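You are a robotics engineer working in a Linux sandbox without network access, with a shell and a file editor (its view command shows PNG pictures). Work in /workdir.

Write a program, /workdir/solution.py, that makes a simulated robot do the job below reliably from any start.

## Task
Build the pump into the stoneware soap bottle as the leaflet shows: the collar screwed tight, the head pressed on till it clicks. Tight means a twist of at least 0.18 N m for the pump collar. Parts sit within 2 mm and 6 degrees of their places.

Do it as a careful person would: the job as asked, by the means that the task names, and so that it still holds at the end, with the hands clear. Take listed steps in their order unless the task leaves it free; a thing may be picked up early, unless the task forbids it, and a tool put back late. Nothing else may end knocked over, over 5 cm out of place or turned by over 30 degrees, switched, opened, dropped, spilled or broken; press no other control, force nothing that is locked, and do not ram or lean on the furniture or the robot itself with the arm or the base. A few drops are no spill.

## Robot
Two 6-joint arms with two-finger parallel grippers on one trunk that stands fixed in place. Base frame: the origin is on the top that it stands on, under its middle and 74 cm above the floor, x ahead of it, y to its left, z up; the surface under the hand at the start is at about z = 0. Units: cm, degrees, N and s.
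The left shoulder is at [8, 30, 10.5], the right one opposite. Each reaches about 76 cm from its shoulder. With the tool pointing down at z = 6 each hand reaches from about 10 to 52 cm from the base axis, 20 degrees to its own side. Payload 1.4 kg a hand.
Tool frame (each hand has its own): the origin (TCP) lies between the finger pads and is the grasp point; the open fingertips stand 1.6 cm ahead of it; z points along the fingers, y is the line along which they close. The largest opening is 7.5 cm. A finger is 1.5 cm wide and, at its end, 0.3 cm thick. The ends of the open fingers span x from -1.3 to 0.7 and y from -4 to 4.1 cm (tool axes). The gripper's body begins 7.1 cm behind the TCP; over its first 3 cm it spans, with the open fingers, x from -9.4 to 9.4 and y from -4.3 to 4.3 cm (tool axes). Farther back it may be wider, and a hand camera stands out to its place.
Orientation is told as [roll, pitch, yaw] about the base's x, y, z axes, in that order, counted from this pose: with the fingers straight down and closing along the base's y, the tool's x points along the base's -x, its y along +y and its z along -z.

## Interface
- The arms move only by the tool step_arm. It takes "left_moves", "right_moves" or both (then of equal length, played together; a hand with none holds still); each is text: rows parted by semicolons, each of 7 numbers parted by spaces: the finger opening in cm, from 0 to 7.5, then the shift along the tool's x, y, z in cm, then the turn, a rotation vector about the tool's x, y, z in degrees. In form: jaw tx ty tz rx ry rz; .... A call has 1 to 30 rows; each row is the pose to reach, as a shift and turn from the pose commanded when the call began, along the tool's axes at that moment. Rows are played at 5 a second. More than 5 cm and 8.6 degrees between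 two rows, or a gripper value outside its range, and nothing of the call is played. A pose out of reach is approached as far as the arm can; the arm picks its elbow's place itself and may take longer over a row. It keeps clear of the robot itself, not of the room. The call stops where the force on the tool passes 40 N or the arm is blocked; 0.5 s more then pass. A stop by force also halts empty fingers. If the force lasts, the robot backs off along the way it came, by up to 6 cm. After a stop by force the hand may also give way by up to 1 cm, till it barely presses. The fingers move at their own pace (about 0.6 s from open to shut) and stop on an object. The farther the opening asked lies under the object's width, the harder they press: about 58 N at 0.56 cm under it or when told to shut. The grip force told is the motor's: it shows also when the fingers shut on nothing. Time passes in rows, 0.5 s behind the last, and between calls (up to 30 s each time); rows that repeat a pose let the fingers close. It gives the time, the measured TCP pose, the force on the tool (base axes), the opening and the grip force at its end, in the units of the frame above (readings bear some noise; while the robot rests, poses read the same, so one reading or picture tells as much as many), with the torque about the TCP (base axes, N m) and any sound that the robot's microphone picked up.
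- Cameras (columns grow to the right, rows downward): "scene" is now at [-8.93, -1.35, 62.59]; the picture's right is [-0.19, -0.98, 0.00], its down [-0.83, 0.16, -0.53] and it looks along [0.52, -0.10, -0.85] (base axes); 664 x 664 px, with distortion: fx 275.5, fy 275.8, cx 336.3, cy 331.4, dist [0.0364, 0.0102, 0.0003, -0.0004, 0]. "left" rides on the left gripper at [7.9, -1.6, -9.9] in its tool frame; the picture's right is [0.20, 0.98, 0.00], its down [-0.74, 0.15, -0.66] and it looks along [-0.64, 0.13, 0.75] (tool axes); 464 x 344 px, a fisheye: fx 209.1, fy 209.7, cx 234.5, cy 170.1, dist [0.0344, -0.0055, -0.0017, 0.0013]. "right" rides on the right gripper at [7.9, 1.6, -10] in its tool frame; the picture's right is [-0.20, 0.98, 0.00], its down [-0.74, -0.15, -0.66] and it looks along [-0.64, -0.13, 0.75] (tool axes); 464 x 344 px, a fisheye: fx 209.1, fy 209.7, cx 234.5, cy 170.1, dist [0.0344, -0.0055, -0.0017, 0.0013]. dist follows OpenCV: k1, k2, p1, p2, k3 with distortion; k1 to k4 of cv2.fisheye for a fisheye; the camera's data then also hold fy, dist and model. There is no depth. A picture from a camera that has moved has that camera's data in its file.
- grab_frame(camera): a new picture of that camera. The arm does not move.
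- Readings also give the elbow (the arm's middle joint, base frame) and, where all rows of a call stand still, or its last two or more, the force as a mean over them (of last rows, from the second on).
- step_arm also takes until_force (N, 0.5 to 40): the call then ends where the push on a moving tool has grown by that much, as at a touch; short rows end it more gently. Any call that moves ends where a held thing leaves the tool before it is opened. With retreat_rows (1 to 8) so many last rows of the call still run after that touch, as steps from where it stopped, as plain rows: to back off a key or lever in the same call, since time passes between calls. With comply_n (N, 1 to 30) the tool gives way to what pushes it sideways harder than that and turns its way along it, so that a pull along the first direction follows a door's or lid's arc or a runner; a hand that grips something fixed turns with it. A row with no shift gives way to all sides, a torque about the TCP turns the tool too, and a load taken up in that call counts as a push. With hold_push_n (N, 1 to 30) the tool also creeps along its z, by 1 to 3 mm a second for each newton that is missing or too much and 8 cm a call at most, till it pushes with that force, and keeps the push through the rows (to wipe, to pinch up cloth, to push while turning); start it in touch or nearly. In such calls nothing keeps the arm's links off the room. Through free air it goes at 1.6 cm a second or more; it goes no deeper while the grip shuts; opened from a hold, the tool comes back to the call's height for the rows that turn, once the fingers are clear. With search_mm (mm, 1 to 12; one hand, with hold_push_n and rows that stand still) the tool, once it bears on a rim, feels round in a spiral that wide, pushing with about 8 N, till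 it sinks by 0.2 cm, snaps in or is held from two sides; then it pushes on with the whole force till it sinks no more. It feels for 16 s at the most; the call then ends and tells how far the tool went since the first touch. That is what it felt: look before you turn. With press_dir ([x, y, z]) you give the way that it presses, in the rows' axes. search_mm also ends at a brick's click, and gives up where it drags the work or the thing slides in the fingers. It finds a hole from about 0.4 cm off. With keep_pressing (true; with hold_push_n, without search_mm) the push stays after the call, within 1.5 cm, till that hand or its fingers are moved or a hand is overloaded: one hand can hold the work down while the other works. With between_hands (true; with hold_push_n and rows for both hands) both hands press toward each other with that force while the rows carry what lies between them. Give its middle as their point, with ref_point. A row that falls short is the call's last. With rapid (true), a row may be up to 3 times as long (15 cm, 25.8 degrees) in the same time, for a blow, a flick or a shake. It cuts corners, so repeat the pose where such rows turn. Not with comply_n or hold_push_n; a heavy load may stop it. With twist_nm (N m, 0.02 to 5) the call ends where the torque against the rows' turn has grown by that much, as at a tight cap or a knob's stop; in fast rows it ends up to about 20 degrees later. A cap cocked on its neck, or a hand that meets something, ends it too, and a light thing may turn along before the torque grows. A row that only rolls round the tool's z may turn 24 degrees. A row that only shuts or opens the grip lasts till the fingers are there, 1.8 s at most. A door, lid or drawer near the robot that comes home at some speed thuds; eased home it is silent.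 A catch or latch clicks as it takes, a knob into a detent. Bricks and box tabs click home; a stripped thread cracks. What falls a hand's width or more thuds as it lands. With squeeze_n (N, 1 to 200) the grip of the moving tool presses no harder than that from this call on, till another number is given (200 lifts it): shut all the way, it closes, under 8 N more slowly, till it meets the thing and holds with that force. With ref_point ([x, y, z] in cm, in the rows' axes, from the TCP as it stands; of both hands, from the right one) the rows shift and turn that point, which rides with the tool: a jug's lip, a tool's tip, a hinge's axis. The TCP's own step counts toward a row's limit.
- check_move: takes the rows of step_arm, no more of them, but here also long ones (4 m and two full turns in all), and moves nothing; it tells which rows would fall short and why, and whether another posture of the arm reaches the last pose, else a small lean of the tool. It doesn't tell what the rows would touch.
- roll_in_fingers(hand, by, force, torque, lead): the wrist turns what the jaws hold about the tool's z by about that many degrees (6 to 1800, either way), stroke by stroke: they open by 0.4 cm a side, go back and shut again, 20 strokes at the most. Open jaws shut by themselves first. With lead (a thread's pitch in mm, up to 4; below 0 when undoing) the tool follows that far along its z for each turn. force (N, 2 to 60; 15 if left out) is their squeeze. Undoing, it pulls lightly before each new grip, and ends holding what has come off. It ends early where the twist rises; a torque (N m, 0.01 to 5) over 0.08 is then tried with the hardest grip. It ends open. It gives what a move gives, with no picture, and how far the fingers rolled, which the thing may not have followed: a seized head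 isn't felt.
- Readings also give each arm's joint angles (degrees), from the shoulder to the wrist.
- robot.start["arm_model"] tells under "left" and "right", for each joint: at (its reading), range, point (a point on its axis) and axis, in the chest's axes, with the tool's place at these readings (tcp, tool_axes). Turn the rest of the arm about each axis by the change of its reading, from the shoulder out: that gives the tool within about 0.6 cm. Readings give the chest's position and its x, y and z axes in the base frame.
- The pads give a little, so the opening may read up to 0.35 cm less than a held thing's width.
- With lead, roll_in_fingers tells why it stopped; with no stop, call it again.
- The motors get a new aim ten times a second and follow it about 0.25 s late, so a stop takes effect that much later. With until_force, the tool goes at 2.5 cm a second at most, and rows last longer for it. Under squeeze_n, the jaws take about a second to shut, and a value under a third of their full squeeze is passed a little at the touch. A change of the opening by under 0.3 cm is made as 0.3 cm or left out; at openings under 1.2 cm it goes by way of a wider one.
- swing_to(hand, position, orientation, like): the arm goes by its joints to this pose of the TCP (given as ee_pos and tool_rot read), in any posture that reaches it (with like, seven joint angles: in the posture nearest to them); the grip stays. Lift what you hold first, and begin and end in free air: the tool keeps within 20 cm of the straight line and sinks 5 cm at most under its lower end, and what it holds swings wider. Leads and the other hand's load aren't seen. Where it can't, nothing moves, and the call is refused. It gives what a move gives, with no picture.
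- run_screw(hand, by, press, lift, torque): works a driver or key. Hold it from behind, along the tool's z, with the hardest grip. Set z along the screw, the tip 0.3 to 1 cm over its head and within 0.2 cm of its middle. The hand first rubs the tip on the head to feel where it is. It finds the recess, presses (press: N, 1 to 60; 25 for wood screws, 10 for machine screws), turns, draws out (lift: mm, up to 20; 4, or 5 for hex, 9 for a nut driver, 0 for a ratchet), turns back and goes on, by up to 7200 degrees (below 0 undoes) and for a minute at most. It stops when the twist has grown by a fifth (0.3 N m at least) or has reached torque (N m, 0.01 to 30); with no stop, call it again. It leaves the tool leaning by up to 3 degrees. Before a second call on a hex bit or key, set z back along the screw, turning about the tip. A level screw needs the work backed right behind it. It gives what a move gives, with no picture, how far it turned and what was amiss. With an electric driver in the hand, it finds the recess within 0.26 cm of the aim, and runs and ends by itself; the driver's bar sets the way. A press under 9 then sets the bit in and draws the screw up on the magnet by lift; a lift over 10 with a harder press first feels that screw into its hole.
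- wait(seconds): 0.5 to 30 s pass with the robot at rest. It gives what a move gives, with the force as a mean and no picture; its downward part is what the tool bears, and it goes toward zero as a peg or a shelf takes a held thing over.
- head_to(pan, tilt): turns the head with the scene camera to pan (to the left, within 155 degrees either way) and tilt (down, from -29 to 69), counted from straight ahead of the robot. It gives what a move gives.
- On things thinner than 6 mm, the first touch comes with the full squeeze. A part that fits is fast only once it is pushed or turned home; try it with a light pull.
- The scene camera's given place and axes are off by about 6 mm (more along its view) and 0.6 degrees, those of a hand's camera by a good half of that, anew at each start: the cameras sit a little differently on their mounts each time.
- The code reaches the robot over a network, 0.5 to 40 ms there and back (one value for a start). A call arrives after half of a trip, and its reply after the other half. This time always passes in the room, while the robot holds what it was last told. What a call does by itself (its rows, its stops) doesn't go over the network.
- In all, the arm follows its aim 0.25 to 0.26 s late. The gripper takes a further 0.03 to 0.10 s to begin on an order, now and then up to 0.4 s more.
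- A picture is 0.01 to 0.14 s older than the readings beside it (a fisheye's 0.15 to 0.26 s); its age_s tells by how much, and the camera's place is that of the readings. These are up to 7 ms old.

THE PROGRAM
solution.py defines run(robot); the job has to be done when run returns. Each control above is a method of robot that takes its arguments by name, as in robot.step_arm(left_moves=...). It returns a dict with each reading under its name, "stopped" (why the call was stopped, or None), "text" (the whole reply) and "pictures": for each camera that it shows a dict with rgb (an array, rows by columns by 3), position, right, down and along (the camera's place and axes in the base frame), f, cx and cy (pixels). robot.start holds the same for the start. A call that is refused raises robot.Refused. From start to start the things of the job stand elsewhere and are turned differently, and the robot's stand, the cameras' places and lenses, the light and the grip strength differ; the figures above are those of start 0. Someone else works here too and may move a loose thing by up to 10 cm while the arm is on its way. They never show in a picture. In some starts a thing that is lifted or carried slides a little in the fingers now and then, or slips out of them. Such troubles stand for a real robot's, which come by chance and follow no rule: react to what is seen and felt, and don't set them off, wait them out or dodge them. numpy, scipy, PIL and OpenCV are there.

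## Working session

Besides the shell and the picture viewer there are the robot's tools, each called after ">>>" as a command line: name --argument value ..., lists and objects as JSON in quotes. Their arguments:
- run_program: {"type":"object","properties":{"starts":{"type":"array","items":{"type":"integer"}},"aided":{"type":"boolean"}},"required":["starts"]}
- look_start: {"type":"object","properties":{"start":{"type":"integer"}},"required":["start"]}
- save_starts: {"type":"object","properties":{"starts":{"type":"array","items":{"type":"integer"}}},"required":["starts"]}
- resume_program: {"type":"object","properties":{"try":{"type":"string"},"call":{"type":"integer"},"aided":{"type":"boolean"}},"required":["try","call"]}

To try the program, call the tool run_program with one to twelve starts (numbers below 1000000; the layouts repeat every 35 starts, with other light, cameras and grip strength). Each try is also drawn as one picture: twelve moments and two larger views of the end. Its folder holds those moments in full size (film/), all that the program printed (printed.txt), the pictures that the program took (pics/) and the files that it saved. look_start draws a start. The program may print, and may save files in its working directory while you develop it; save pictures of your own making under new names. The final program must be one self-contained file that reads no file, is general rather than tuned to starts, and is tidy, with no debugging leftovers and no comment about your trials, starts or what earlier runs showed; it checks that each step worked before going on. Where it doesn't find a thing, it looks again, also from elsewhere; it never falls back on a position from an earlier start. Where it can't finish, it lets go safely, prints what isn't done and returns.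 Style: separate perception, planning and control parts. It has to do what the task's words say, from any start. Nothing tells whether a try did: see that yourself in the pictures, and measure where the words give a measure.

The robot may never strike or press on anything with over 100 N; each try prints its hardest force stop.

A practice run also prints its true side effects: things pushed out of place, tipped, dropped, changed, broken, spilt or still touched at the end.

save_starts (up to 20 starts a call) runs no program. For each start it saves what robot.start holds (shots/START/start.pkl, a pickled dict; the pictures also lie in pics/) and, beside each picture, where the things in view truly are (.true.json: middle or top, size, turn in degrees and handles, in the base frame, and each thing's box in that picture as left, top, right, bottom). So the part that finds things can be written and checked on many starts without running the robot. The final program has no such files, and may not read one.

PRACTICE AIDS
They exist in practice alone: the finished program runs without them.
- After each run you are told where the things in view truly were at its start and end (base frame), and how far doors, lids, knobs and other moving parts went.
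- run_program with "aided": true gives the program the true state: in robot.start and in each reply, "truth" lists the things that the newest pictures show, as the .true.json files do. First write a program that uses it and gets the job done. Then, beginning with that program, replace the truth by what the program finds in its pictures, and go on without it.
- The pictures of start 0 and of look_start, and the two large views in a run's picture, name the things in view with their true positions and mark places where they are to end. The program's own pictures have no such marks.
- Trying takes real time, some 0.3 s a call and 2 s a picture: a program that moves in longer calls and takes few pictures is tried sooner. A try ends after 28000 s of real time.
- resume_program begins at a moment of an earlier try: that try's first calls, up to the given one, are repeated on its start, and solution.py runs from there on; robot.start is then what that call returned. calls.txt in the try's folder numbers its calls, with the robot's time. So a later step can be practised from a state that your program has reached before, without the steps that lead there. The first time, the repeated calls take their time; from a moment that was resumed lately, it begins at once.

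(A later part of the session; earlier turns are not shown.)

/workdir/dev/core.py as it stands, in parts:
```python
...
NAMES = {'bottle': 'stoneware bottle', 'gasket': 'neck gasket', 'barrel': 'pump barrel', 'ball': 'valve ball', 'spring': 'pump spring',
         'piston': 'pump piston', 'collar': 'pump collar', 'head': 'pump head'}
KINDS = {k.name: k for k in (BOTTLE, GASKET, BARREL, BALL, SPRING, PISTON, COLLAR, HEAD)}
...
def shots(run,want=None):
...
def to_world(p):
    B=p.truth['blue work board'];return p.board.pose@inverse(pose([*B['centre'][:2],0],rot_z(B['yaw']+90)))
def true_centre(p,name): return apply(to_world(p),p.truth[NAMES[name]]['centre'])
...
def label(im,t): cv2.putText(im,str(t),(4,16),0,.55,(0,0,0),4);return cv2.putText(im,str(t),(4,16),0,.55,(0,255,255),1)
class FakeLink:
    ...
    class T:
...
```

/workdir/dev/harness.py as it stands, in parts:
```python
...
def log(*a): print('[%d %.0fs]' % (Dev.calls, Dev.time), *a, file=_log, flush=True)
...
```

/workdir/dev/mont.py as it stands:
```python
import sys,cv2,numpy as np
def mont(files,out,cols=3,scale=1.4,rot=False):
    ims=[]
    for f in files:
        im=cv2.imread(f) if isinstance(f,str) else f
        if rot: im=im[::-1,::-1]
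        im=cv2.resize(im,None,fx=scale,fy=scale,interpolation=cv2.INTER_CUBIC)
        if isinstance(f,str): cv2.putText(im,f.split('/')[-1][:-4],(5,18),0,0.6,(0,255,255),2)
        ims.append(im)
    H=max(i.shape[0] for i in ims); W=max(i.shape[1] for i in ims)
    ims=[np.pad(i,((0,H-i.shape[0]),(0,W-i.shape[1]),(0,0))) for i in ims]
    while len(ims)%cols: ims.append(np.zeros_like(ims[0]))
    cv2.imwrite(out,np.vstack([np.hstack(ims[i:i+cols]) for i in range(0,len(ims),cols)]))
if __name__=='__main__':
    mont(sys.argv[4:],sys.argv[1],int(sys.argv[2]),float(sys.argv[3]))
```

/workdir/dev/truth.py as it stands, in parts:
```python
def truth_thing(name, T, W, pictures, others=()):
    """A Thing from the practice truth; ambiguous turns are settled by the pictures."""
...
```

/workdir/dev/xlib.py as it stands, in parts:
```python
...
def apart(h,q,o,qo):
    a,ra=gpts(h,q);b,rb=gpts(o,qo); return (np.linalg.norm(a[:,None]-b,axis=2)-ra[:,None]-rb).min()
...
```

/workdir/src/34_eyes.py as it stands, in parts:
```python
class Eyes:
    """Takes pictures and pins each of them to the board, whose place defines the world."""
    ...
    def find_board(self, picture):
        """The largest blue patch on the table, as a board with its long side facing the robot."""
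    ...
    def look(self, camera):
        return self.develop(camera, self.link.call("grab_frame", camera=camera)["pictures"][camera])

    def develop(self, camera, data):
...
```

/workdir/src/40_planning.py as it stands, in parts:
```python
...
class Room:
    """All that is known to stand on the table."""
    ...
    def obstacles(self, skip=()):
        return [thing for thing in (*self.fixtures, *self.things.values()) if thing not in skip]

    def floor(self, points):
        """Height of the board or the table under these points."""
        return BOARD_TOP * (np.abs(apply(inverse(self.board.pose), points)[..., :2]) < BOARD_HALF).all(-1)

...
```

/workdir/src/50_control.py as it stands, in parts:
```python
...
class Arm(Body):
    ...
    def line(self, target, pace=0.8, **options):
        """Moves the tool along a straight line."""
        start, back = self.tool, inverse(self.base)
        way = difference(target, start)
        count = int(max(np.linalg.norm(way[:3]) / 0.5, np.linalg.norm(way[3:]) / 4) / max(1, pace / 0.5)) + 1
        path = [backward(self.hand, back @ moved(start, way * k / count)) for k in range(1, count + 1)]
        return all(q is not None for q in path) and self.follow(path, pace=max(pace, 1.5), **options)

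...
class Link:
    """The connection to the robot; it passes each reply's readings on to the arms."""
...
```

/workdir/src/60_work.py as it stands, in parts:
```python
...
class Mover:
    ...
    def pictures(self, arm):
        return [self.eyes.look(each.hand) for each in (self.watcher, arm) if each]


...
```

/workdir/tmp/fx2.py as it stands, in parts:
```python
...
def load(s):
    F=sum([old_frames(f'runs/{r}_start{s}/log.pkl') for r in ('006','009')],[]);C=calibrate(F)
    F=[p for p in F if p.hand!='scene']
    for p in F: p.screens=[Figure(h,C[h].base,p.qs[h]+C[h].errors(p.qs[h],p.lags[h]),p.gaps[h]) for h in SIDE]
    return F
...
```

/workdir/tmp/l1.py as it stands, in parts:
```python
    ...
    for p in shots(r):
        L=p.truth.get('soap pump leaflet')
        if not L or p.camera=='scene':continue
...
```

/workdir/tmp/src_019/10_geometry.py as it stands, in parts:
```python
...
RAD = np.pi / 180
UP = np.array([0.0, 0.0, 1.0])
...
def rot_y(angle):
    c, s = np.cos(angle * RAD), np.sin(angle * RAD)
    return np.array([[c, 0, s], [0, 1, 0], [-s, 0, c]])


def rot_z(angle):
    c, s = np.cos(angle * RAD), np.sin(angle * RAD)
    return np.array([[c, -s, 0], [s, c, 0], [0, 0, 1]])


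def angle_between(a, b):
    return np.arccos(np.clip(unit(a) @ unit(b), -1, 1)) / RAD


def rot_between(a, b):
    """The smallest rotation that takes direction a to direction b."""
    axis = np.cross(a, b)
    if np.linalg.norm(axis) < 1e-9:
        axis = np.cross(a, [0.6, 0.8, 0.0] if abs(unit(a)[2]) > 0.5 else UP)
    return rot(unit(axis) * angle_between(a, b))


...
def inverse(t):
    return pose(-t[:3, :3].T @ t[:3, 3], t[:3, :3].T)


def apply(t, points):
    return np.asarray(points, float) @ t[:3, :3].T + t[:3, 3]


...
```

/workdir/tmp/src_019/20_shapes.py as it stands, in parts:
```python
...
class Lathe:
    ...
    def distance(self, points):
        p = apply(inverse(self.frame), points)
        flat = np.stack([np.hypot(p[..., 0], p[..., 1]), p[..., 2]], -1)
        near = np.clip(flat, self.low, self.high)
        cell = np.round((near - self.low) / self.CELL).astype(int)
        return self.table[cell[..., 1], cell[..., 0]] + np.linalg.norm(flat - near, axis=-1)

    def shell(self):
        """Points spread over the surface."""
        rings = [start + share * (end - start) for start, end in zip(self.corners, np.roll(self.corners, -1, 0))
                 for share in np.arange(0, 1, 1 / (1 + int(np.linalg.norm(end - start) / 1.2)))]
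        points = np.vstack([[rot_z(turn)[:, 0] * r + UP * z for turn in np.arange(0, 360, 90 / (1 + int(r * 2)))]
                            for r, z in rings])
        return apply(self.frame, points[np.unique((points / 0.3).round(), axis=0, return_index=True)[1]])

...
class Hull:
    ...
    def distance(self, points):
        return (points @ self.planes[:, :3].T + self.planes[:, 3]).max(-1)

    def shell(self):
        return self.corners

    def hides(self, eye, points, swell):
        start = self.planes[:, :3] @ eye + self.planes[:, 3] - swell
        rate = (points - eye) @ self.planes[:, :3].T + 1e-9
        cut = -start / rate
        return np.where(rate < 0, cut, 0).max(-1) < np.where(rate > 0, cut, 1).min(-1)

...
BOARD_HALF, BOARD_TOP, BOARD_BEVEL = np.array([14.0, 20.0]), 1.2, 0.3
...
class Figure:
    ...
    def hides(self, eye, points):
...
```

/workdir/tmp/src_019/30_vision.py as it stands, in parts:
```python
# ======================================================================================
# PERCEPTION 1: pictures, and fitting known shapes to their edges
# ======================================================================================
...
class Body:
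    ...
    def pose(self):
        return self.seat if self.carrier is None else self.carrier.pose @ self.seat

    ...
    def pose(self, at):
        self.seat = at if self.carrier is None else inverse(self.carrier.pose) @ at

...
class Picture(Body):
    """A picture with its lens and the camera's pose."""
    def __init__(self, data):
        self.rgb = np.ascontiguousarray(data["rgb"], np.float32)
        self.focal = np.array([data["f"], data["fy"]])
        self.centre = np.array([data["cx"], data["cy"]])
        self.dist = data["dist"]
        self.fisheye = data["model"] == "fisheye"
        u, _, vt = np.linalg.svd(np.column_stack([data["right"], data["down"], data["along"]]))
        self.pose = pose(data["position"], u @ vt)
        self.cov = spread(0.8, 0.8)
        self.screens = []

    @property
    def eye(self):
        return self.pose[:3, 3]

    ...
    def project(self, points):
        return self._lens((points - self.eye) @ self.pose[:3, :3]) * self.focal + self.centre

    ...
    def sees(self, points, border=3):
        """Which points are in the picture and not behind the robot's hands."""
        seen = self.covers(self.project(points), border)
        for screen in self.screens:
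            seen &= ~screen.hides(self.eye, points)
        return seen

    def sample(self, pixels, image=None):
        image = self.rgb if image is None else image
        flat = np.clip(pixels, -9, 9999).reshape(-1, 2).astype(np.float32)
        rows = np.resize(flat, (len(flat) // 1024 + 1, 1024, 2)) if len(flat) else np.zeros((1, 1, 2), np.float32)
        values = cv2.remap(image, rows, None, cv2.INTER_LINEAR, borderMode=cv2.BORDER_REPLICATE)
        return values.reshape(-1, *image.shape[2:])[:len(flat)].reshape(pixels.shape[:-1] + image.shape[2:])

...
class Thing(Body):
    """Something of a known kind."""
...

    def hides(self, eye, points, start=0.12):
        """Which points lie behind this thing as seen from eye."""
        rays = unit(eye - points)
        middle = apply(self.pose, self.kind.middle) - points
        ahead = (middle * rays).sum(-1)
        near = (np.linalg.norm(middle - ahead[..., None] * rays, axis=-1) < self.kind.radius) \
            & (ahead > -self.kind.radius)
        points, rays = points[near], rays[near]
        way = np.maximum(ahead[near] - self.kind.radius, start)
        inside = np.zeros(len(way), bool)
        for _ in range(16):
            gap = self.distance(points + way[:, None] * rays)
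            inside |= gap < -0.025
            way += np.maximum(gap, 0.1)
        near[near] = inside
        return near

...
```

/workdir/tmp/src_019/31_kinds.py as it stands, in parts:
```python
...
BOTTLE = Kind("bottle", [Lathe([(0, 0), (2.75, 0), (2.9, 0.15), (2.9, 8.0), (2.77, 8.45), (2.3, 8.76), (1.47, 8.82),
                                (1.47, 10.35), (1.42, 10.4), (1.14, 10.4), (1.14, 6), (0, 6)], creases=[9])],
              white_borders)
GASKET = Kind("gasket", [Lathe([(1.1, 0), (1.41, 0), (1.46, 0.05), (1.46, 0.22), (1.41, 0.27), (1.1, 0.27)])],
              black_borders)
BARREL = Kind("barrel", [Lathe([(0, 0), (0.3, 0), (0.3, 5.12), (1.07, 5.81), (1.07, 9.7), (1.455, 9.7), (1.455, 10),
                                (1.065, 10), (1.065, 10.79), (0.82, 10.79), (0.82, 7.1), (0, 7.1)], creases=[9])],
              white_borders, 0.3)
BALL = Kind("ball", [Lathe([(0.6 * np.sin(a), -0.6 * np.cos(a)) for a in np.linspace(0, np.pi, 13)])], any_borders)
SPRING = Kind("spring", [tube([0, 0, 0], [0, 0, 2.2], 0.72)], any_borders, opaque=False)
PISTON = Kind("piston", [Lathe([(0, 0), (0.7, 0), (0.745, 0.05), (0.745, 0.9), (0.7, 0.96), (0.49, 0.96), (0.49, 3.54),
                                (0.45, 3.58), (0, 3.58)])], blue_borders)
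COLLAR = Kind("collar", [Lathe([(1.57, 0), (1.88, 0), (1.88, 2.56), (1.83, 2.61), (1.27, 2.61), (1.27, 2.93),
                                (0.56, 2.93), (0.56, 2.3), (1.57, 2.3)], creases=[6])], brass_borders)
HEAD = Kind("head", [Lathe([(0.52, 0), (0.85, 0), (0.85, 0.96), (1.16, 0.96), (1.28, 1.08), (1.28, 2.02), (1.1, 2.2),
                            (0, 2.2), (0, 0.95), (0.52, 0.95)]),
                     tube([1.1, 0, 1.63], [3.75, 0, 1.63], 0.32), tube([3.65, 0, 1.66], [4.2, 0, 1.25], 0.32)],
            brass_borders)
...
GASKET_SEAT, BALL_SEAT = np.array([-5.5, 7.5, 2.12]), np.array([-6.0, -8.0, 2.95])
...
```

View /workdir/tmp/o.png

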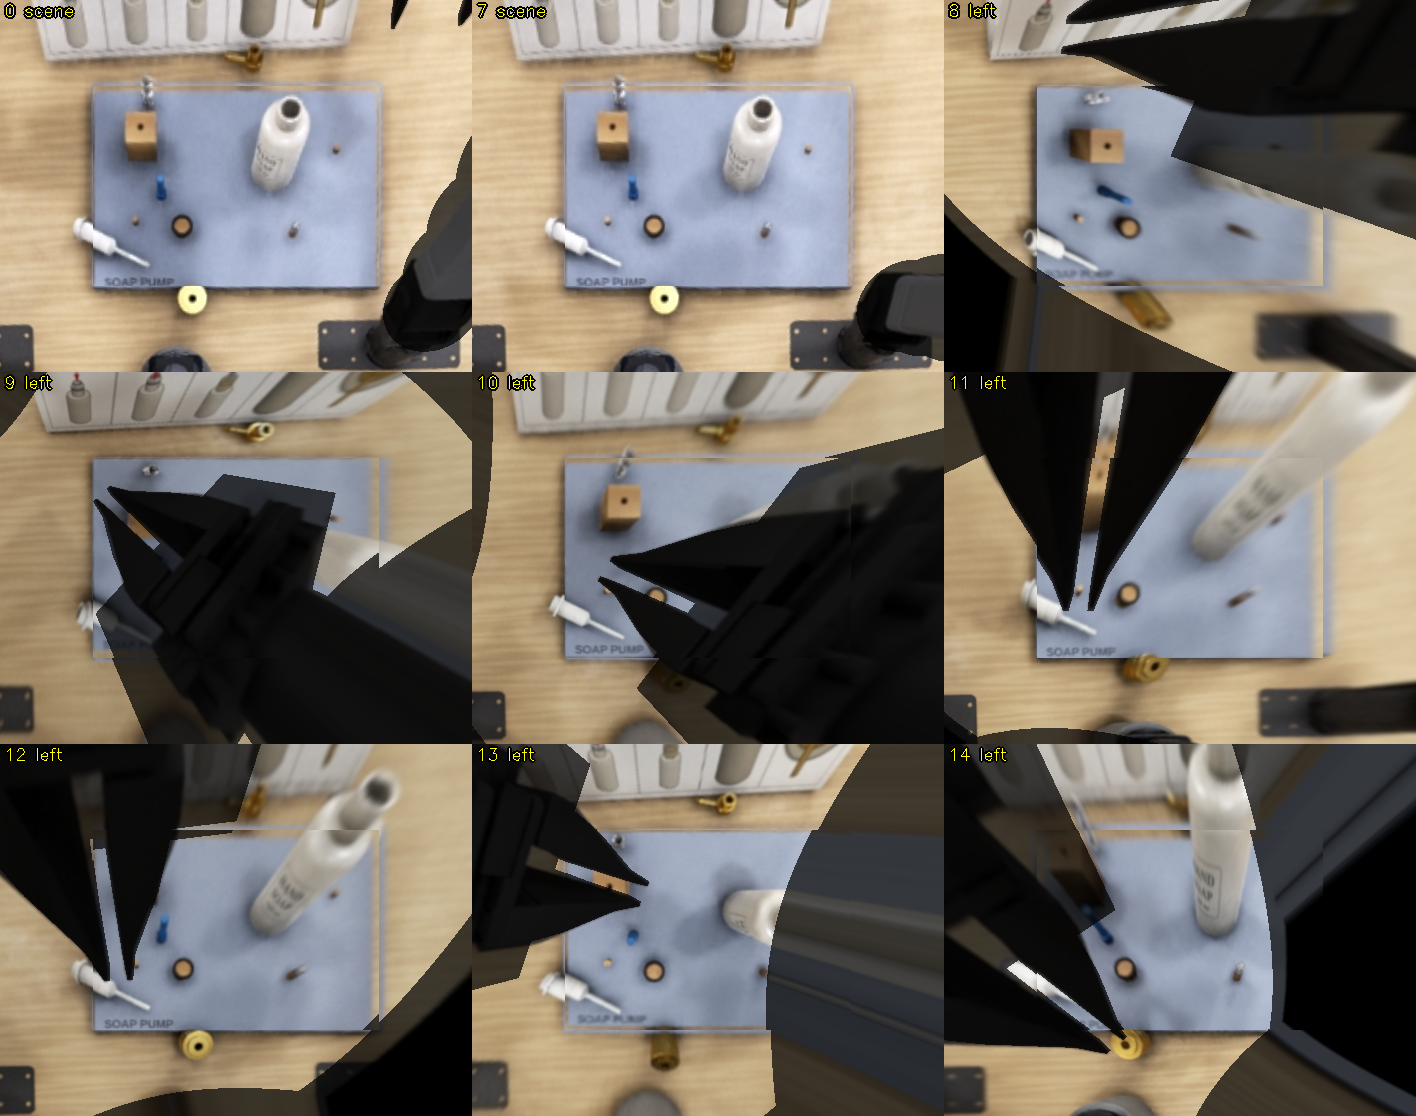

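```bash
cd /workdir && cat > tmp/c1.py <<'E'
import sys; sys.path.insert(0,'/workdir/dev')
from core import *
exec(open('/workdir/dev/truth.py').read())
def feat(c):
    l=np.log(c+8);return np.stack([l[...,2]-l[...,0],l[...,1]-(l[...,0]+l[...,2])/2,l.mean(-1)],-1)
D={}
rng=np.random.default_rng(0)
for r in ['012_start0','013_start2','013_start3','013_start15','013_start19','013_start21','013_start33','014_start8','014_start31','016_start20']:
    P=shots(r,lambda i,s:s['tag'] in('survey',) or s['camera']=='scene' and i<12);room=Room(P[0].board)
    for n in KINDS: room.things[n]=truth_thing(n,(P[0].truth.get(NAMES[n]) or P[-1].truth[NAMES[n]]),to_world(P[0]),P)
    for p in P:
        X=apply(room.board.pose,rng.uniform([-19,-28,0],[17,28,0],(3000,3)));X[:,2]=room.floor(X)
        L=apply(inverse(room.board.pose),X);e=(np.abs(L[:,:2])-BOARD_HALF).max(1)
        ok=p.sees(X)&(abs(e)>1.8)&(np.hypot(X[:,0],X[:,1])>8)&((X[:,0]>11)|(abs(X[:,1])<19))&(np.linalg.norm(X-p.eye,axis=1)*.5<p.eye[2])
        for t in room.obstacles(): ok&=~t.hides(p.eye,X+UP*.2)&(t.distance(X)>.8)
        F=feat(p.sample(p.project(X)));b,w=F[ok&(e<0)],F[ok&(e>0)]
        if len(b)<100 or len(w)<50: continue
        b0,w0=np.median(b,0),np.median(w,0);D.setdefault('ref',[]).append(np.r_[b0,w0-b0])
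        D.setdefault('board',[]).append(b[:150]-b0);D.setdefault('table',[]).append(w[:150]-b0);D.setdefault('table-own',[]).append(w[:150]-w0)
        for n,t in room.things.items():
            X=apply(t.pose,rng.uniform(t.kind.shell.min(0),t.kind.shell.max(0),(1500,3)));X=X[t.distance(X)<-.12]
            if np.linalg.norm(t.position-p.eye)>40 and p.camera!='scene' or not len(X):continue
            ok=p.sees(X)
            for o in room.obstacles([t]): ok&=~o.hides(p.eye,X)
            D.setdefault(n,[]).append(feat(p.sample(p.project(X[ok][:100])))-b0)
R=np.array(D.pop('ref'));print('board abs, table-board: pct 2,50,98\n',np.percentile(R,[2,50,98],axis=0))
rows=[]
for k in (1,2):
  ims=[]
  for n,v in D.items():
    v=np.vstack(v);sc=(.5 if k==1 else 2.2)
    H=np.histogram2d(-v[:,k]+(0 if k==1 else -.8),v[:,0],bins=[110,110],range=[[-sc,sc],[-2,1.6]])[0];im=cv2.resize(cv2.applyColorMap((255*np.log1p(H)/np.log1p(H.max())).astype(np.uint8),cv2.COLORMAP_INFERNO),(220,220),interpolation=0)
    for u in(-1,0,1):cv2.line(im,(int((u+2)/3.6*220),0),(int((u+2)/3.6*220),220),(90,90,90))
    y0=int(110-(0 if k==1 else .8/2.2*110));cv2.line(im,(0,y0),(220,y0),(90,90,90));ims.append(label(im,n))
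    if k==1:print(n,np.percentile(v,[3,25,50,75,97],axis=0).T.round(2).tolist())
  ims+=[ims[0]*0]*(12-len(ims));rows+=[np.hstack(ims[:6]),np.hstack(ims[6:])]
cv2.imwrite('tmp/o.png',np.vstack(rows))
E
python3 tmp/c1.py
```

```text
board abs, table-board: pct 2,50,98
 [[ 0.14 -0.05  4.85 -0.61  0.05 -0.1 ]
 [ 0.17 -0.03  5.11 -0.54  0.08  0.01]
 [ 0.25 -0.    5.38 -0.38  0.09  0.13]]
board [[-0.05, -0.01, 0.0, 0.01, 0.05], [-0.01, -0.0, 0.0, 0.0, 0.01], [-0.33, -0.07, -0.0, 0.04, 0.14]]
table [[-0.65, -0.59, -0.53, -0.46, -0.35], [0.04, 0.07, 0.08, 0.09, 0.1], [-0.24, -0.06, 0.01, 0.07, 0.18]]
table-own [[-0.1, -0.03, 0.0, 0.03, 0.1], [-0.02, -0.01, 0.0, 0.01, 0.02], [-0.23, -0.05, 0.0, 0.05, 0.14]]
bottle [[-0.35, -0.27, -0.24, -0.19, 0.03], [-0.01, 0.02, 0.03, 0.04, 0.05], [-0.68, -0.06, 0.05, 0.17, 0.34]]
gasket [[-0.7, -0.46, -0.19, -0.04, 0.05], [-0.05, -0.02, -0.0, 0.02, 0.07], [-1.71, -1.33, -1.09, -0.71, -0.24]]
barrel [[-0.28, -0.21, -0.19, -0.17, -0.12], [0.01, 0.02, 0.03, 0.03, 0.04], [-0.33, 0.09, 0.2, 0.29, 0.41]]
ball [[-0.22, -0.17, -0.13, -0.09, -0.02], [-0.01, 0.01, 0.01, 0.02, 0.03], [-0.5, -0.23, -0.1, 0.01, 0.17]]
spring [[-0.4, -0.22, -0.15, -0.12, -0.01], [-0.02, 0.0, 0.01, 0.02, 0.04], [-1.25, -0.48, -0.26, -0.09, 0.18]]
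piston [[0.34, 0.71, 0.89, 1.04, 1.27], [0.01, 0.07, 0.11, 0.14, 0.2], [-1.45, -1.07, -0.85, -0.58, -0.15]]
collar [[-1.72, -1.15, -1.0, -0.8, -0.39], [0.07, 0.19, 0.23, 0.26, 0.38], [-1.77, -0.83, -0.55, -0.26, 0.3]]
head [[-1.72, -1.13, -0.98, -0.77, -0.47], [0.1, 0.19, 0.24, 0.26, 0.41], [-1.23, -0.72, -0.43, -0.13, 0.34]]
```

View /workdir/tmp/o.png

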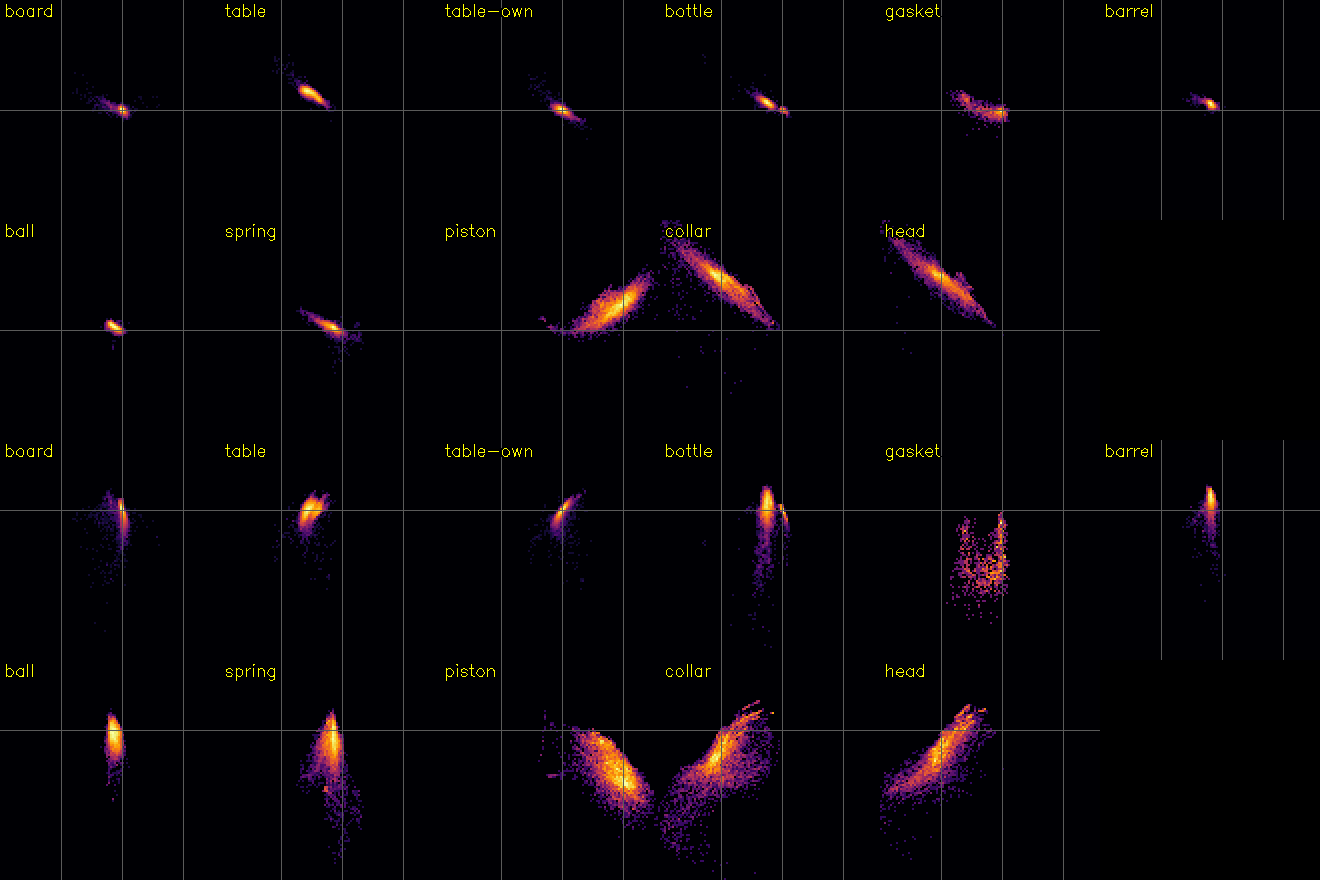

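```bash
cd /workdir && cat > src/36_finder.py <<'E'


# ======================================================================================
# PERCEPTION 3: finding loose things by their colour and silhouette
# ======================================================================================

# A colour is a mean and a deviation of (blueness, greenness, log brightness), counted from the board's.
WHITE = (-0.21, 0.03, 0.08), (0.06, 0.02, 0.35)
GREY = (-0.16, 0.01, -0.3), (0.09, 0.025, 0.5)
BLUE = (0.85, 0.1, -0.8), (0.3, 0.06, 0.4)
BRASS = (-1.0, 0.24, -0.5), (0.35, 0.08, 0.55)
BLACK = (-0.2, 0, -1.6), (0.3, 0.05, 0.45)
BOARD_COLOURS = [((0, 0, 0), (0.035, 0.012, 0.15)), ((0.02, 0, -0.4), (0.06, 0.025, 0.35))]
TABLE_COLOURS = [((-0.54, 0.08, 0), (0.065, 0.016, 0.16)), ((-0.68, 0.11, -0.4), (0.12, 0.03, 0.3))]
BRINK_COLOUR = (-0.2, 0.03, -0.2), (0.2, 0.03, 0.4)

Looks = namedtuple("Looks", "colour cell tilts")  # tilts: how the thing may lie
LOOKS = {BOTTLE: Looks(WHITE, 0.45, [0]), BARREL: Looks(WHITE, 0.2, [87, 180]),
         COLLAR: Looks(BRASS, 0.18, [0, 90, 180]), HEAD: Looks(BRASS, 0.16, [0, 80, 180]),
         PISTON: Looks(BLUE, 0.13, [0, 94, 180]), GASKET: Looks(BLACK, 0.1, [0]),
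         BALL: Looks(GREY, 0.1, [0]), SPRING: Looks(GREY, 0.13, [0, 90])}


def tone(rgb):
    red, green, blue = np.moveaxis(np.log(rgb + 8), -1, 0)
    return np.stack([blue - red, green - (red + blue) / 2, (red + green + blue) / 3], -1)


def likelihood(tones, colour):
    mean, deviation = np.array(colour)
    return (1 + (((tones - mean) / deviation) ** 2).sum(-1) / 8) ** -5.5 / deviation.prod()


def skin(kind, spacing):
    """Points just under a thing's surface, about so far apart."""
    axes = [np.arange(low, high, spacing / 2.5) for low, high in zip(kind.shell.min(0) - 0.1, kind.shell.max(0) + 0.1)]
    points = np.stack(np.meshgrid(*axes), -1).reshape(-1, 3)
    depth = -Thing(kind, np.eye(4)).distance(points)
    points = points[(depth > 0.2 * spacing) & (depth < 0.62 * spacing)]
    return points[np.unique((points / spacing).round(), axis=0, return_index=True)[1]].astype(np.float32)


class Window:
    """A small square of a picture, facing its camera, with each cell's evidence for a kind of thing."""

    def __init__(self, finder, picture, kind, middle):
        self.eye, self.cell = picture.eye, LOOKS[kind].cell
        self.distance = np.linalg.norm(middle - picture.eye)
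        self.axes = rot_between(UP, middle - picture.eye)
        self.half = int((kind.radius + 2.2) / self.cell)
        steps = np.arange(-self.half, self.half + 1) * self.cell
        points = middle + steps[:, None, None] * self.axes[:, 0] + steps[:, None] * self.axes[:, 1]
        self.evidence = finder.evidence(picture, points.reshape(-1, 3), kind)
        self.weight = min(1.0, picture.focal[0] / self.distance / 10) * self.cell ** 2

    def silhouettes(self, points):
        """For each set of points, the cells that they cover."""
        local = (points - self.eye.astype(np.float32)) @ self.axes.astype(np.float32)
        cells = local[..., :2] * (self.distance / self.cell / local[..., 2:]) + (self.half + 0.5)
        cells = np.clip(cells, 0, 2 * self.half).astype(int)
        covered = np.zeros((len(points), len(self.evidence)), np.float32)
        covered[np.arange(len(points))[:, None], cells[..., 0] * (2 * self.half + 1) + cells[..., 1]] = 1
        return covered

    def overlap(self, points):
        """How much of one silhouette has the colour, and how much differs, in it and round it."""
        inside = self.silhouettes(points[None])[0]
        size = 2 * int(0.7 / self.cell) + 1
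        round_it = cv2.dilate(inside.reshape(2 * self.half + 1, -1), np.ones((size, size))).ravel() - inside
        found, missing = np.maximum(self.evidence, 0), np.maximum(-self.evidence, 0)
        return self.weight * np.array([inside @ found, inside @ missing + round_it @ found, inside.sum()])


Match = namedtuple("Match", "score fit pose")


class Finder:
    """Finds out where the loose things are and how they lie."""

    def __init__(self, eyes):
        self.eyes, self.room = eyes, eyes.room
        self.skins = {kind: skin(kind, looks.cell * 1.15) for kind, looks in LOOKS.items()}
        self.references = {}
        self.random = np.random.default_rng(0)

    def _table(self, spacing, height):
        """A grid of points, so high over the board and the table round it."""
        grid = np.stack(np.meshgrid(np.arange(-28, 24, spacing), np.arange(-38, 38, spacing), [0], indexing="ij"), -1)
        points = apply(self.room.board.pose, grid[:, :, 0])
        points[..., 2] = self.room.floor(points) + height
        return points

    def _backdrop(self, picture, points, skip=None):
        """What lies behind points in a picture: is it board, is it table, and is it known at all."""
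        rays, back = points - picture.eye, inverse(self.room.board.pose)
        hits = [picture.eye + rays * ((z - picture.eye[2]) / np.minimum(rays[:, 2:], -1e-3)) for z in (BOARD_TOP, 0)]
        top, foot = ((np.abs(apply(back, hit)[:, :2]) - BOARD_HALF).max(1) for hit in hits)
        blur = 0.2 + np.linalg.norm(rays, axis=1) / picture.focal[0]
        hit = np.where(top[:, None] < 0, *hits)
        known = picture.sees(points) & (apply(inverse(self.room.leaflet), hit)[:, 0] < -blur)
        known &= (np.hypot(hit[:, 0], hit[:, 1]) > 5.5) & (hit[:, 0] > 0) & (np.abs(hit[:, 1]) < 48)
        known &= (np.abs(hit[:, 0] - 6) > 4.6) | (np.abs(np.abs(hit[:, 1]) - 30) > 11)
        for thing in self.room.obstacles():
            if thing.kind is not skip and not isinstance(thing.carrier, Arm):
                known[known] = ~thing.hides(picture.eye, hit[known], swell=0.15)
        return top < -blur, np.minimum(top, foot) > blur, known

    def _reference(self, picture):
        """The tones of board and table in a picture; where it shows too little of one, as that camera saw it last."""
        if picture.reference is None:
            points = self._table(1.3, 0).reshape(-1, 3)
            points = points[np.linalg.norm(points - picture.eye, axis=1) < 2 * picture.eye[2]]
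            *surfaces, known = self._backdrop(picture, points)
            tones = tone(picture.sample(picture.project(points)))
            last = self.references.get(picture.camera, self.references.get("scene"))
            picture.reference = self.references[picture.camera] = [
                np.median(tones[known & surface], 0) if (known & surface).sum() > 40 or last is None else last[i]
                for i, surface in enumerate(surfaces)]
        return picture.reference

    def _tones(self, picture, points):
        board, table = self._reference(picture)
        gain = np.clip(TABLE_COLOURS[0][0][0] / (table - board)[0], 0.7, 1.6)
        return (tone(picture.sample(picture.project(points))) - board) * [gain, gain, 1]

    def evidence(self, picture, points, kind):
        """For each point: 1 where the picture has a kind's colour, -1 where it shows bare board or table, else 0."""
        tones = self._tones(picture, points)
        on_board, on_table, known = self._backdrop(picture, points, kind)
        board, table = (likelihood(tones, lit) + 0.2 * likelihood(tones, shaded)
                        for lit, shaded in (BOARD_COLOURS, TABLE_COLOURS))
        bare = board * ~on_table + table * ~on_board
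        brink = 20 * likelihood(tones, BRINK_COLOUR) * ~(on_board | on_table)
        own = likelihood(tones, LOOKS[kind].colour) * (4 if kind is SPRING else 1)
        return (known * (own - bare * (0.5 if kind is SPRING else 1) - 0.15) / (own + bare + brink + 0.5)).astype(np.float32)

    def find_leaflet(self, picture):
        """The line where the leaflet stands on the table, behind the board."""
        x, y = np.meshgrid(np.arange(15.5, 30, 0.15), np.arange(-16, 16.1, 1.0))
        tones = self._tones(picture, apply(self.room.board.pose, np.stack([x, y, 0 * x], -1)))
        paper = (likelihood(tones, GREY) > likelihood(tones, TABLE_COLOURS[0])).astype(float)
        lines = [(foot, turn, x - foot + y * np.tan(turn * RAD))
                 for foot in np.arange(16.5, 27, 0.15) for turn in np.arange(-12, 12.1, 1.0)]
        foot, turn, _ = max(lines, key=lambda line: ((paper - 0.5) * np.sign(line[2]) * (np.abs(line[2]) < 1.2)).sum())
        self.room.leaflet = self.room.board.pose @ pose([foot, 0, 0], rot_z(turn) @ rot_y(20))

    def _resting(self, kind, turns, places):
        """The skins and the origins of a thing, so turned and with its middle over these places, on what is under it."""
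        points = (self.skins[kind] - kind.middle.astype(np.float32)) @ turns.transpose(0, 2, 1).astype(np.float32)
        points[..., :2] += places[:, None].astype(np.float32)
        lift = (self.room.floor(points) - points[..., 2]).max(1) + 0.25 * LOOKS[kind].cell
        points[..., 2] += lift[:, None]
        return points, np.column_stack([places, lift]) - turns @ kind.middle

    def matches(self, kind, place, pictures):
        """The ways in which a thing could lie near a place, by how well they fill its colour in the pictures."""
        middle = np.r_[place[:2], self.room.floor(place) + (5 if kind is BOTTLE else 1)]
        windows = [Window(self, picture, kind, middle) for picture in pictures]
        tilts, seeds = LOOKS[kind].tilts, []
        for tilt, yaw, spin in itertools.product(tilts, range(0, 360, 30), (90, 270)):
            lying = 0 < tilt < 180
            if kind is HEAD and (lying or spin == 90) or spin == 90 and (lying or yaw < 60):
                seeds.append((0, rot_z(yaw) @ rot_y(tilt) @ rot_z(spin), middle[:2]))
        for scatter, keep in ((1, 24), (0.8, 14), (0.6, 10), (0.5, 7), (0.35, 5), (0.25, 4), (0.15, 4), (0.1, 4)):
            noise = self.random.normal(size=(len(seeds), max(14, 100 // len(seeds)), 5)) * scatter
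            noise *= self.random.uniform(size=noise.shape) < 0.7
            noise[:, 0] = 0
            twists = noise[..., :3].reshape(-1, 3) * [1, 1, 1.3] * (len(tilts) > 1) * min(14, 35 / kind.radius)
            turns = Rotation.from_rotvec(twists, degrees=True).as_matrix() @ np.repeat([s[1] for s in seeds], noise.shape[1], 0)
            places = np.repeat([s[2] for s in seeds], noise.shape[1], 0) + noise[..., 3:].reshape(-1, 2) * (0.5 + kind.radius / 8)
            points, origins = self._resting(kind, turns, places)
            scores = sum(window.silhouettes(points) @ window.evidence * window.weight for window in windows)
            scores = scores.reshape(noise.shape[:2])
            best = scores.argmax(1) + np.arange(len(seeds)) * noise.shape[1]
            best = best[np.argsort(-scores.max(1))][:keep]
            seeds = [(scores.flat[i], turns[i], places[i]) for i in best]
        return [Match(scores.flat[i], self._fit(windows, points[i]), pose(origins[i], turns[i])) for i in best]

    @staticmethod
    def _fit(windows, points):
        found, wrong, whole = sum(window.overlap(points) for window in windows)
        return found / (found + wrong + 0.15 * whole)

    def _places(self, kind, pictures, count=3):
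        """The likeliest places for a thing, each with the pictures that show it best."""
        spacing = 0.8 if kind is BOTTLE else 0.35
        points = self._table(spacing, {BOTTLE: 4.5, GASKET: 0.2}.get(kind, 0.8))
        total, weights = np.zeros((2, *points.shape[:2]))
        shares = []
        for picture in pictures:
            evidence = self.evidence(picture, points.reshape(-1, 3), kind).reshape(total.shape)
            sharp = picture.focal[0] * picture.eye[2] / ((points - picture.eye) ** 2).sum(-1)
            total += evidence * sharp
            weights += np.abs(evidence) * sharp
            shares.append(cv2.blur(np.abs(evidence) * sharp, (7, 7)))
        mean = np.maximum(total / (weights + 1.5), 0).astype(np.float32)
        mean = cv2.GaussianBlur(mean, (0, 0), min(kind.radius / 2.2, 2.2 if kind is BOTTLE else 1.5) / spacing)
        for _ in range(count):
            peak = np.unravel_index(mean.argmax(), mean.shape)
            if mean[peak] < 0.03:
                return
            best = np.argsort([-share[peak] for share in shares])[:3]
            yield points[peak], [pictures[i] for i in best if shares[i][peak] > 0.5]
            mean[np.linalg.norm((points - points[peak])[..., :2], axis=-1) < max(2, kind.radius)] = 0

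    def find(self, kind, pictures):
        """Looks for a thing all over these pictures; tells whether it was found."""
        best = Match(0, 0, None)
        rival = {COLLAR: HEAD, HEAD: COLLAR}.get(kind)
        for place, views in self._places(kind, pictures):
            match = self.matches(kind, place, views)[0] if views else best
            if match.fit > max(0.33, best.fit):
                if rival is None or rival.name in self.room.things or self.matches(rival, place, views)[0].score < match.score:
                    best = match
            if best.fit > 0.6:
                break
        note("found", kind.name, best)
        if best.pose is not None:
            self.room.things.setdefault(kind.name, Thing(kind, best.pose)).pose = best.pose
        return best.pose is not None

    def fill(self, thing, pictures):
        """How much of a thing's silhouette has its colour, and how much of it was seen at all."""
        middle, points = apply(thing.pose, thing.kind.middle), apply(thing.pose, self.skins[thing.kind]).astype(np.float32)
        windows = [Window(self, picture, thing.kind, middle) for picture in pictures]
        evidence = np.concatenate([window.evidence[window.silhouettes(points[None])[0] > 0] for window in windows])
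        return np.maximum(evidence, 0).sum() / (np.abs(evidence).sum() + 1), np.abs(evidence).mean()

    def bottle_has_moved(self):
        """Looks at the bottle with the scene camera, and follows it if someone has moved it."""
        bottle, picture = self.room.things["bottle"], self.eyes.look("scene")
        before, (fill, seen) = bottle.pose, self.fill(bottle, [picture])
        if seen > 0.15 and fill < 0.85 and self.find(BOTTLE, [picture]):
            if np.linalg.norm(bottle.position - before[:3, 3]) > 1.2 and self.fill(bottle, [picture])[0] > fill + 0.1:
                return True
        bottle.pose = before
        return False
E
python3 - <<'E'
def sub(f,a,b,n=1):
    s=open(f).read(); assert s.count(a)>=1,(f,a); open(f,'w').write(s.replace(a,b) if n==0 else s.replace(a,b,n))
f='/workdir/src/30_vision.py'
sub(f,'''        self.screens = []
''','''        self.screens, self.camera, self.reference = [], None, None
''')
sub(f,'def hides(self, eye, points, start=0.12):\n        """Which points lie behind this thing as seen from eye."""','def hides(self, eye, points, swell=-0.025):\n        """Which points lie behind this thing, grown by swell, as seen from eye."""')
sub(f,'axis=-1) < self.kind.radius) \\','axis=-1) < self.kind.radius + swell) \\')
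sub(f,'self.kind.radius, start)','self.kind.radius, 0.12)')
sub(f,'inside |= gap < -0.025','inside |= gap < swell')
E
cat > tmp/f1.py <<'E'
import sys; sys.path.insert(0,'/workdir/dev')
from core import *
def note(*a): N[a[1]]=a[2]
for s in map(int,sys.argv[1:]):
    st=pickle.load(open('/workdir/shots/%d/start.pkl'%s,'rb'));import json
    T={t['name']:t for t in (lambda j:j if isinstance(j,list) else j['things'])(json.load(open('/workdir/shots/%d/pics/000_scene.true.json'%s)))}
    class R: start=st
    L=Link(R);E=Eyes(L);p=Picture(st['pictures']['scene']);p.screens=[a.standing for a in L.arms.values()]
    room=E.room=Room(E.find_board(p));p=E.develop('scene',st['pictures']['scene']);p.truth=T;p.board=room.board;F=Finder(E) if s==int(sys.argv[1]) else F;F.eyes=E;F.room=room;F.references={};N={}
    t=time.time();F.find_leaflet(p);lf=T['soap pump leaflet'];c=apply(inverse(room.leaflet),apply(to_world(p),[*(np.array(lf['centre'][:2])-9.65*rot_z(lf['yaw']+90)[:2,0]),0]))
    o='%2d leaf %.1f'%(s,c[0])
    room.things['ball']=Thing(BALL,pose(apply(room.board.pose,BALL_SEAT)));room.things['gasket']=Thing(GASKET,pose(apply(room.board.pose,GASKET_SEAT)))
    for k in LOOKS:
        if k.name in room.things: continue
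        if F.find(k,[p]):
            th=room.things[k.name];e=np.linalg.norm(apply(th.pose,k.middle)-true_centre(p,k.name));dt=angle_between(th.axis,UP)-T[NAMES[k.name]]['tilt']
            o+=' | %s %.2f %.1f%s%s'%(k.name[:3],N[k.name].fit,e,'!!' if e>1.5 else '',' t%.0f'%dt if abs(dt)>25 else '')
        else: o+=' | %s NONE'%k.name[:3]
    print(o,'%.1fs'%(time.time()-t),'fill %.2f %.2f'%F.fill(room.things['bottle'],[p]))
E
python3 tmp/f1.py $(seq 0 34)
```

```text
Traceback (most recent call last):
  File "/workdir/tmp/f1.py", line 17, in <module>
    o+=' | %s %.2f %.1f%s%s'%(k.name[:3],N[k.name].fit,e,'!!' if e>1.5 else '',' t%.0f'%dt if abs(dt)>25 else '')
                                         ~^^^^^^^^
KeyError: 'bottle'
```

```bash
cd /workdir && sed -i 's/^def note(\*a): N\[a\[1\]\]=a\[2\]/import core\ncore.note=lambda *a: N.__setitem__(a[1],a[2])/' tmp/f1.py && python3 tmp/f1.py $(seq 0 34)
```

```text
 0 leaf -0.4 | bot 0.83 0.4 | bar 0.73 0.2 | col 0.80 0.3 | hea 0.78 0.3 | pis 0.84 0.7 t120 | spr 0.65 45.6!! t37 1.7s fill 1.00 0.92
 1 leaf -0.5 | bot 0.84 0.3 | bar 0.80 0.6 | col 0.79 0.6 t170 | hea 0.74 0.8 | pis 0.80 0.5 t120 | spr 0.55 37.5!! t62 1.8s fill 1.00 0.99
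 2 leaf -0.5 | bot 0.85 0.3 | bar 0.77 0.4 | col 0.70 0.6 | hea 0.77 0.3 | pis 0.73 0.3 | spr 0.75 55.9!! 2.0s fill 0.98 0.98
 3 leaf -0.5 | bot 0.82 0.3 | bar 0.65 0.7 | col 0.73 1.0 t83 | hea 0.72 1.2 | pis 0.79 0.2 | spr 0.53 36.0!! t117 1.7s fill 0.99 0.98
 4 leaf -0.6 | bot 0.81 0.2 | bar 0.79 0.4 | col 0.80 0.3 | hea 0.77 0.2 | pis 0.73 1.1 t102 | spr 0.45 29.4!! t108 1.9s fill 0.99 0.89
 5 leaf -0.4 | bot 0.85 0.2 | bar 0.75 1.0 | col 0.80 0.3 t178 | hea 0.78 0.7 t92 | pis 0.74 0.2 | spr 0.58 32.8!! t110 1.8s fill 0.99 0.98
 6 leaf -0.4 | bot 0.82 0.5 | bar 0.76 0.1 | col 0.79 0.7 | hea 0.71 0.7 t108 | pis 0.79 0.3 | spr 0.56 0.4 1.9s fill 0.98 0.87
 7 leaf -0.6 | bot 0.77 0.7 | bar 0.43 15.2!! t67 | col 0.79 0.5 t179 | hea 0.78 0.8 | pis 0.80 1.3 t100 | spr NONE 2.0s fill 0.99 0.93
 8 leaf -0.4 | bot 0.83 0.2 | bar 0.75 0.3 | col 0.80 0.7 t112 | hea 0.73 1.4 | pis 0.80 0.3 | spr 0.82 0.4 1.6s fill 0.99 0.91
 9 leaf -0.5 | bot 0.83 0.3 | bar 0.80 0.3 | col 0.81 0.3 | hea 0.76 0.3 | pis 0.75 0.9 t107 | spr 0.82 0.4 1.7s fill 0.99 0.91
10 leaf -0.5 | bot 0.83 0.3 | bar 0.71 0.9 | col 0.81 0.5 t166 | hea 0.77 0.5 t106 | pis 0.80 0.4 | spr 0.81 0.5 1.8s fill 0.99 0.99
11 leaf -0.4 | bot 0.84 0.3 | bar 0.76 0.5 | col 0.79 0.9 t26 | hea 0.82 0.4 | pis 0.77 1.0 t105 | spr 0.83 0.3 1.9s fill 0.96 0.91
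12 leaf -0.4 | bot 0.84 0.2 | bar 0.72 0.1 | col 0.81 0.6 | hea 0.80 0.4 | pis 0.79 0.1 | spr 0.69 0.5 t101 1.5s fill 0.99 0.97
13 leaf -0.7 | bot 0.82 0.2 | bar 0.60 0.5 | col 0.71 1.0 t62 | hea 0.69 2.6!! t66 | pis 0.60 0.4 | spr 0.62 0.8 t26 1.5s fill 0.99 0.99
14 leaf -0.4 | bot 0.83 0.3 | bar 0.71 0.5 | col 0.79 0.7 t97 | hea 0.74 1.5!! | pis 0.82 0.5 | spr 0.69 0.5 t94 1.5s fill 0.99 0.91
15 leaf -0.2 | bot 0.82 0.4 | bar 0.72 0.3 | col 0.79 0.1 | hea 0.77 0.8 t49 | pis 0.79 0.0 | spr 0.64 29.5!! 1.5s fill 1.00 0.98
16 leaf -0.3 | bot 0.83 0.3 | bar 0.77 0.3 | col 0.78 0.6 | hea 0.59 1.1 t81 | pis 0.77 1.3 t98 | spr 0.60 46.3!! t121 1.8s fill 0.99 0.89
17 leaf -0.4 | bot 0.82 0.3 | bar 0.79 0.5 | col 0.80 0.1 | hea 0.78 0.3 t167 | pis 0.77 0.1 | spr NONE 1.6s fill 1.00 0.98
18 leaf -0.7 | bot 0.83 0.3 | bar 0.63 49.8!! t65 | col 0.81 0.5 | hea 0.74 1.2 | pis 0.81 1.0 t108 | spr 0.80 0.5 t90 1.7s fill 0.98 0.91
19 leaf -0.3 | bot 0.82 0.3 | bar 0.76 0.3 | col 0.82 0.5 t171 | hea 0.72 0.4 | pis 0.77 1.0 t104 | spr 0.62 0.5 t90 1.6s fill 0.99 0.93
20 leaf -0.6 | bot 0.84 0.3 | bar 0.78 0.4 | col 0.79 0.7 t170 | hea 0.79 0.2 | pis 0.80 0.9 t109 | spr 0.76 55.2!! t108 1.5s fill 0.98 0.93
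21 leaf -0.4 | bot 0.82 0.4 | bar 0.67 0.6 | col 0.79 1.0 t104 | hea 0.68 1.1 t130 | pis 0.79 1.1 t102 | spr 0.55 40.9!! t70 1.8s fill 0.99 0.88
22 leaf -0.9 | bot 0.70 13.4!! | bar 0.46 12.7!! t26 | col 0.79 0.5 | hea 0.73 0.6 | pis 0.76 0.6 t120 | spr 0.33 19.6!! t80 1.8s fill 1.00 0.99
23 leaf -0.4 | bot 0.84 0.2 | bar 0.71 0.1 | col 0.80 0.8 | hea 0.79 0.2 t171 | pis 0.80 0.3 | spr 0.67 0.4 t84 1.6s fill 0.99 0.91
24 leaf -0.5 | bot 0.83 0.4 | bar 0.69 5.1!! t78 | col 0.75 0.5 | hea 0.79 0.0 | pis 0.83 0.3 | spr 0.74 0.5 1.6s fill 1.00 0.96
25 leaf -0.4 | bot 0.83 0.4 | bar 0.61 0.7 | col 0.81 0.6 t174 | hea 0.75 0.2 t155 | pis 0.81 0.3 | spr 0.35 23.3!! t83 1.8s fill 1.00 0.99
26 leaf -0.7 | bot 0.83 0.2 | bar 0.66 0.8 | col 0.82 0.8 t164 | hea 0.75 0.3 t27 | pis 0.76 0.3 | spr 0.49 37.4!! t59 1.7s fill 0.99 0.90
27 leaf -0.3 | bot 0.82 0.3 | bar 0.61 18.0!! t72 | col 0.82 0.7 t169 | hea 0.77 0.2 t64 | pis 0.80 0.4 | spr 0.64 24.8!! t70 1.7s fill 0.98 0.91
28 leaf -0.3 | bot 0.82 0.3 | bar 0.76 0.6 | col 0.76 0.3 t176 | hea 0.77 0.5 t101 | pis 0.80 1.0 t108 | spr 0.43 33.2!! t86 1.7s fill 0.99 0.95
29 leaf -0.6 | bot 0.83 0.4 | bar 0.76 0.3 | col 0.81 0.7 t165 | hea 0.79 0.7 | pis 0.80 0.2 | spr 0.56 40.8!! t67 1.7s fill 0.99 0.91
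30 leaf -0.5 | bot 0.83 0.3 | bar 0.77 0.2 | col NONE | hea 0.78 0.4 t163 | pis 0.76 0.1 | spr 0.71 0.4 t76 2.5s fill 0.99 0.92
31 leaf -0.6 | bot 0.83 0.2 | bar 0.78 0.8 | col 0.77 0.9 t114 | hea 0.75 0.8 | pis 0.67 1.3 t90 | spr 0.72 1.3 t89 1.6s fill 0.98 0.90
32 leaf -0.6 | bot 0.83 0.2 | bar 0.74 0.6 | col 0.79 0.2 | hea 0.78 0.4 t62 | pis 0.78 0.2 | spr 0.70 0.3 t75 1.8s fill 1.00 0.97
33 leaf -0.4 | bot 0.82 0.2 | bar 0.62 5.8!! | col 0.80 0.6 t166 | hea 0.75 2.6!! t36 | pis 0.74 1.3 t101 | spr 0.49 14.8!! t118 1.7s fill 0.99 0.91
34 leaf -0.4 | bot 0.84 0.4 | bar 0.76 0.6 | col 0.76 0.6 t52 | hea 0.76 0.3 | pis 0.81 0.2 | spr 0.82 0.4 t100 1.5s fill 0.99 0.92
```

```bash
cd /workdir && cat > tmp/f2.py <<'E'
import sys; sys.path.insert(0,'/workdir/dev')
from core import *
out=[]
for s in map(int,sys.argv[2:]):
    st=pickle.load(open('/workdir/shots/%d/start.pkl'%s,'rb'))
    class R: start=st
    L=Link(R);E=Eyes(L);p=Picture(st['pictures']['scene']);p.screens=[a.standing for a in L.arms.values()]
    room=E.room=Room(E.find_board(p));p=E.develop('scene',st['pictures']['scene']);F=Finder(E);F.find_leaflet(p)
    X=F._table(.23,.8)[::-1,::-1];im=p.sample(p.project(X))[...,::-1];e=F.evidence(p,X.reshape(-1,3),KINDS[sys.argv[1]]).reshape(X.shape[:2])[...,None]
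    ov=np.where(e>0,128+e*np.array([-128,127,127]),128+e*100)
    out.append(np.vstack([label(np.ascontiguousarray(im.astype(np.uint8)),s),ov.astype(np.uint8)]))
cv2.imwrite('tmp/o.png',np.vstack([np.hstack(out[i:i+4]) for i in range(0,len(out),4)]))
E
python3 tmp/f2.py spring 2 7 18 20 22 24 27 33
```

```text
(no output)
```

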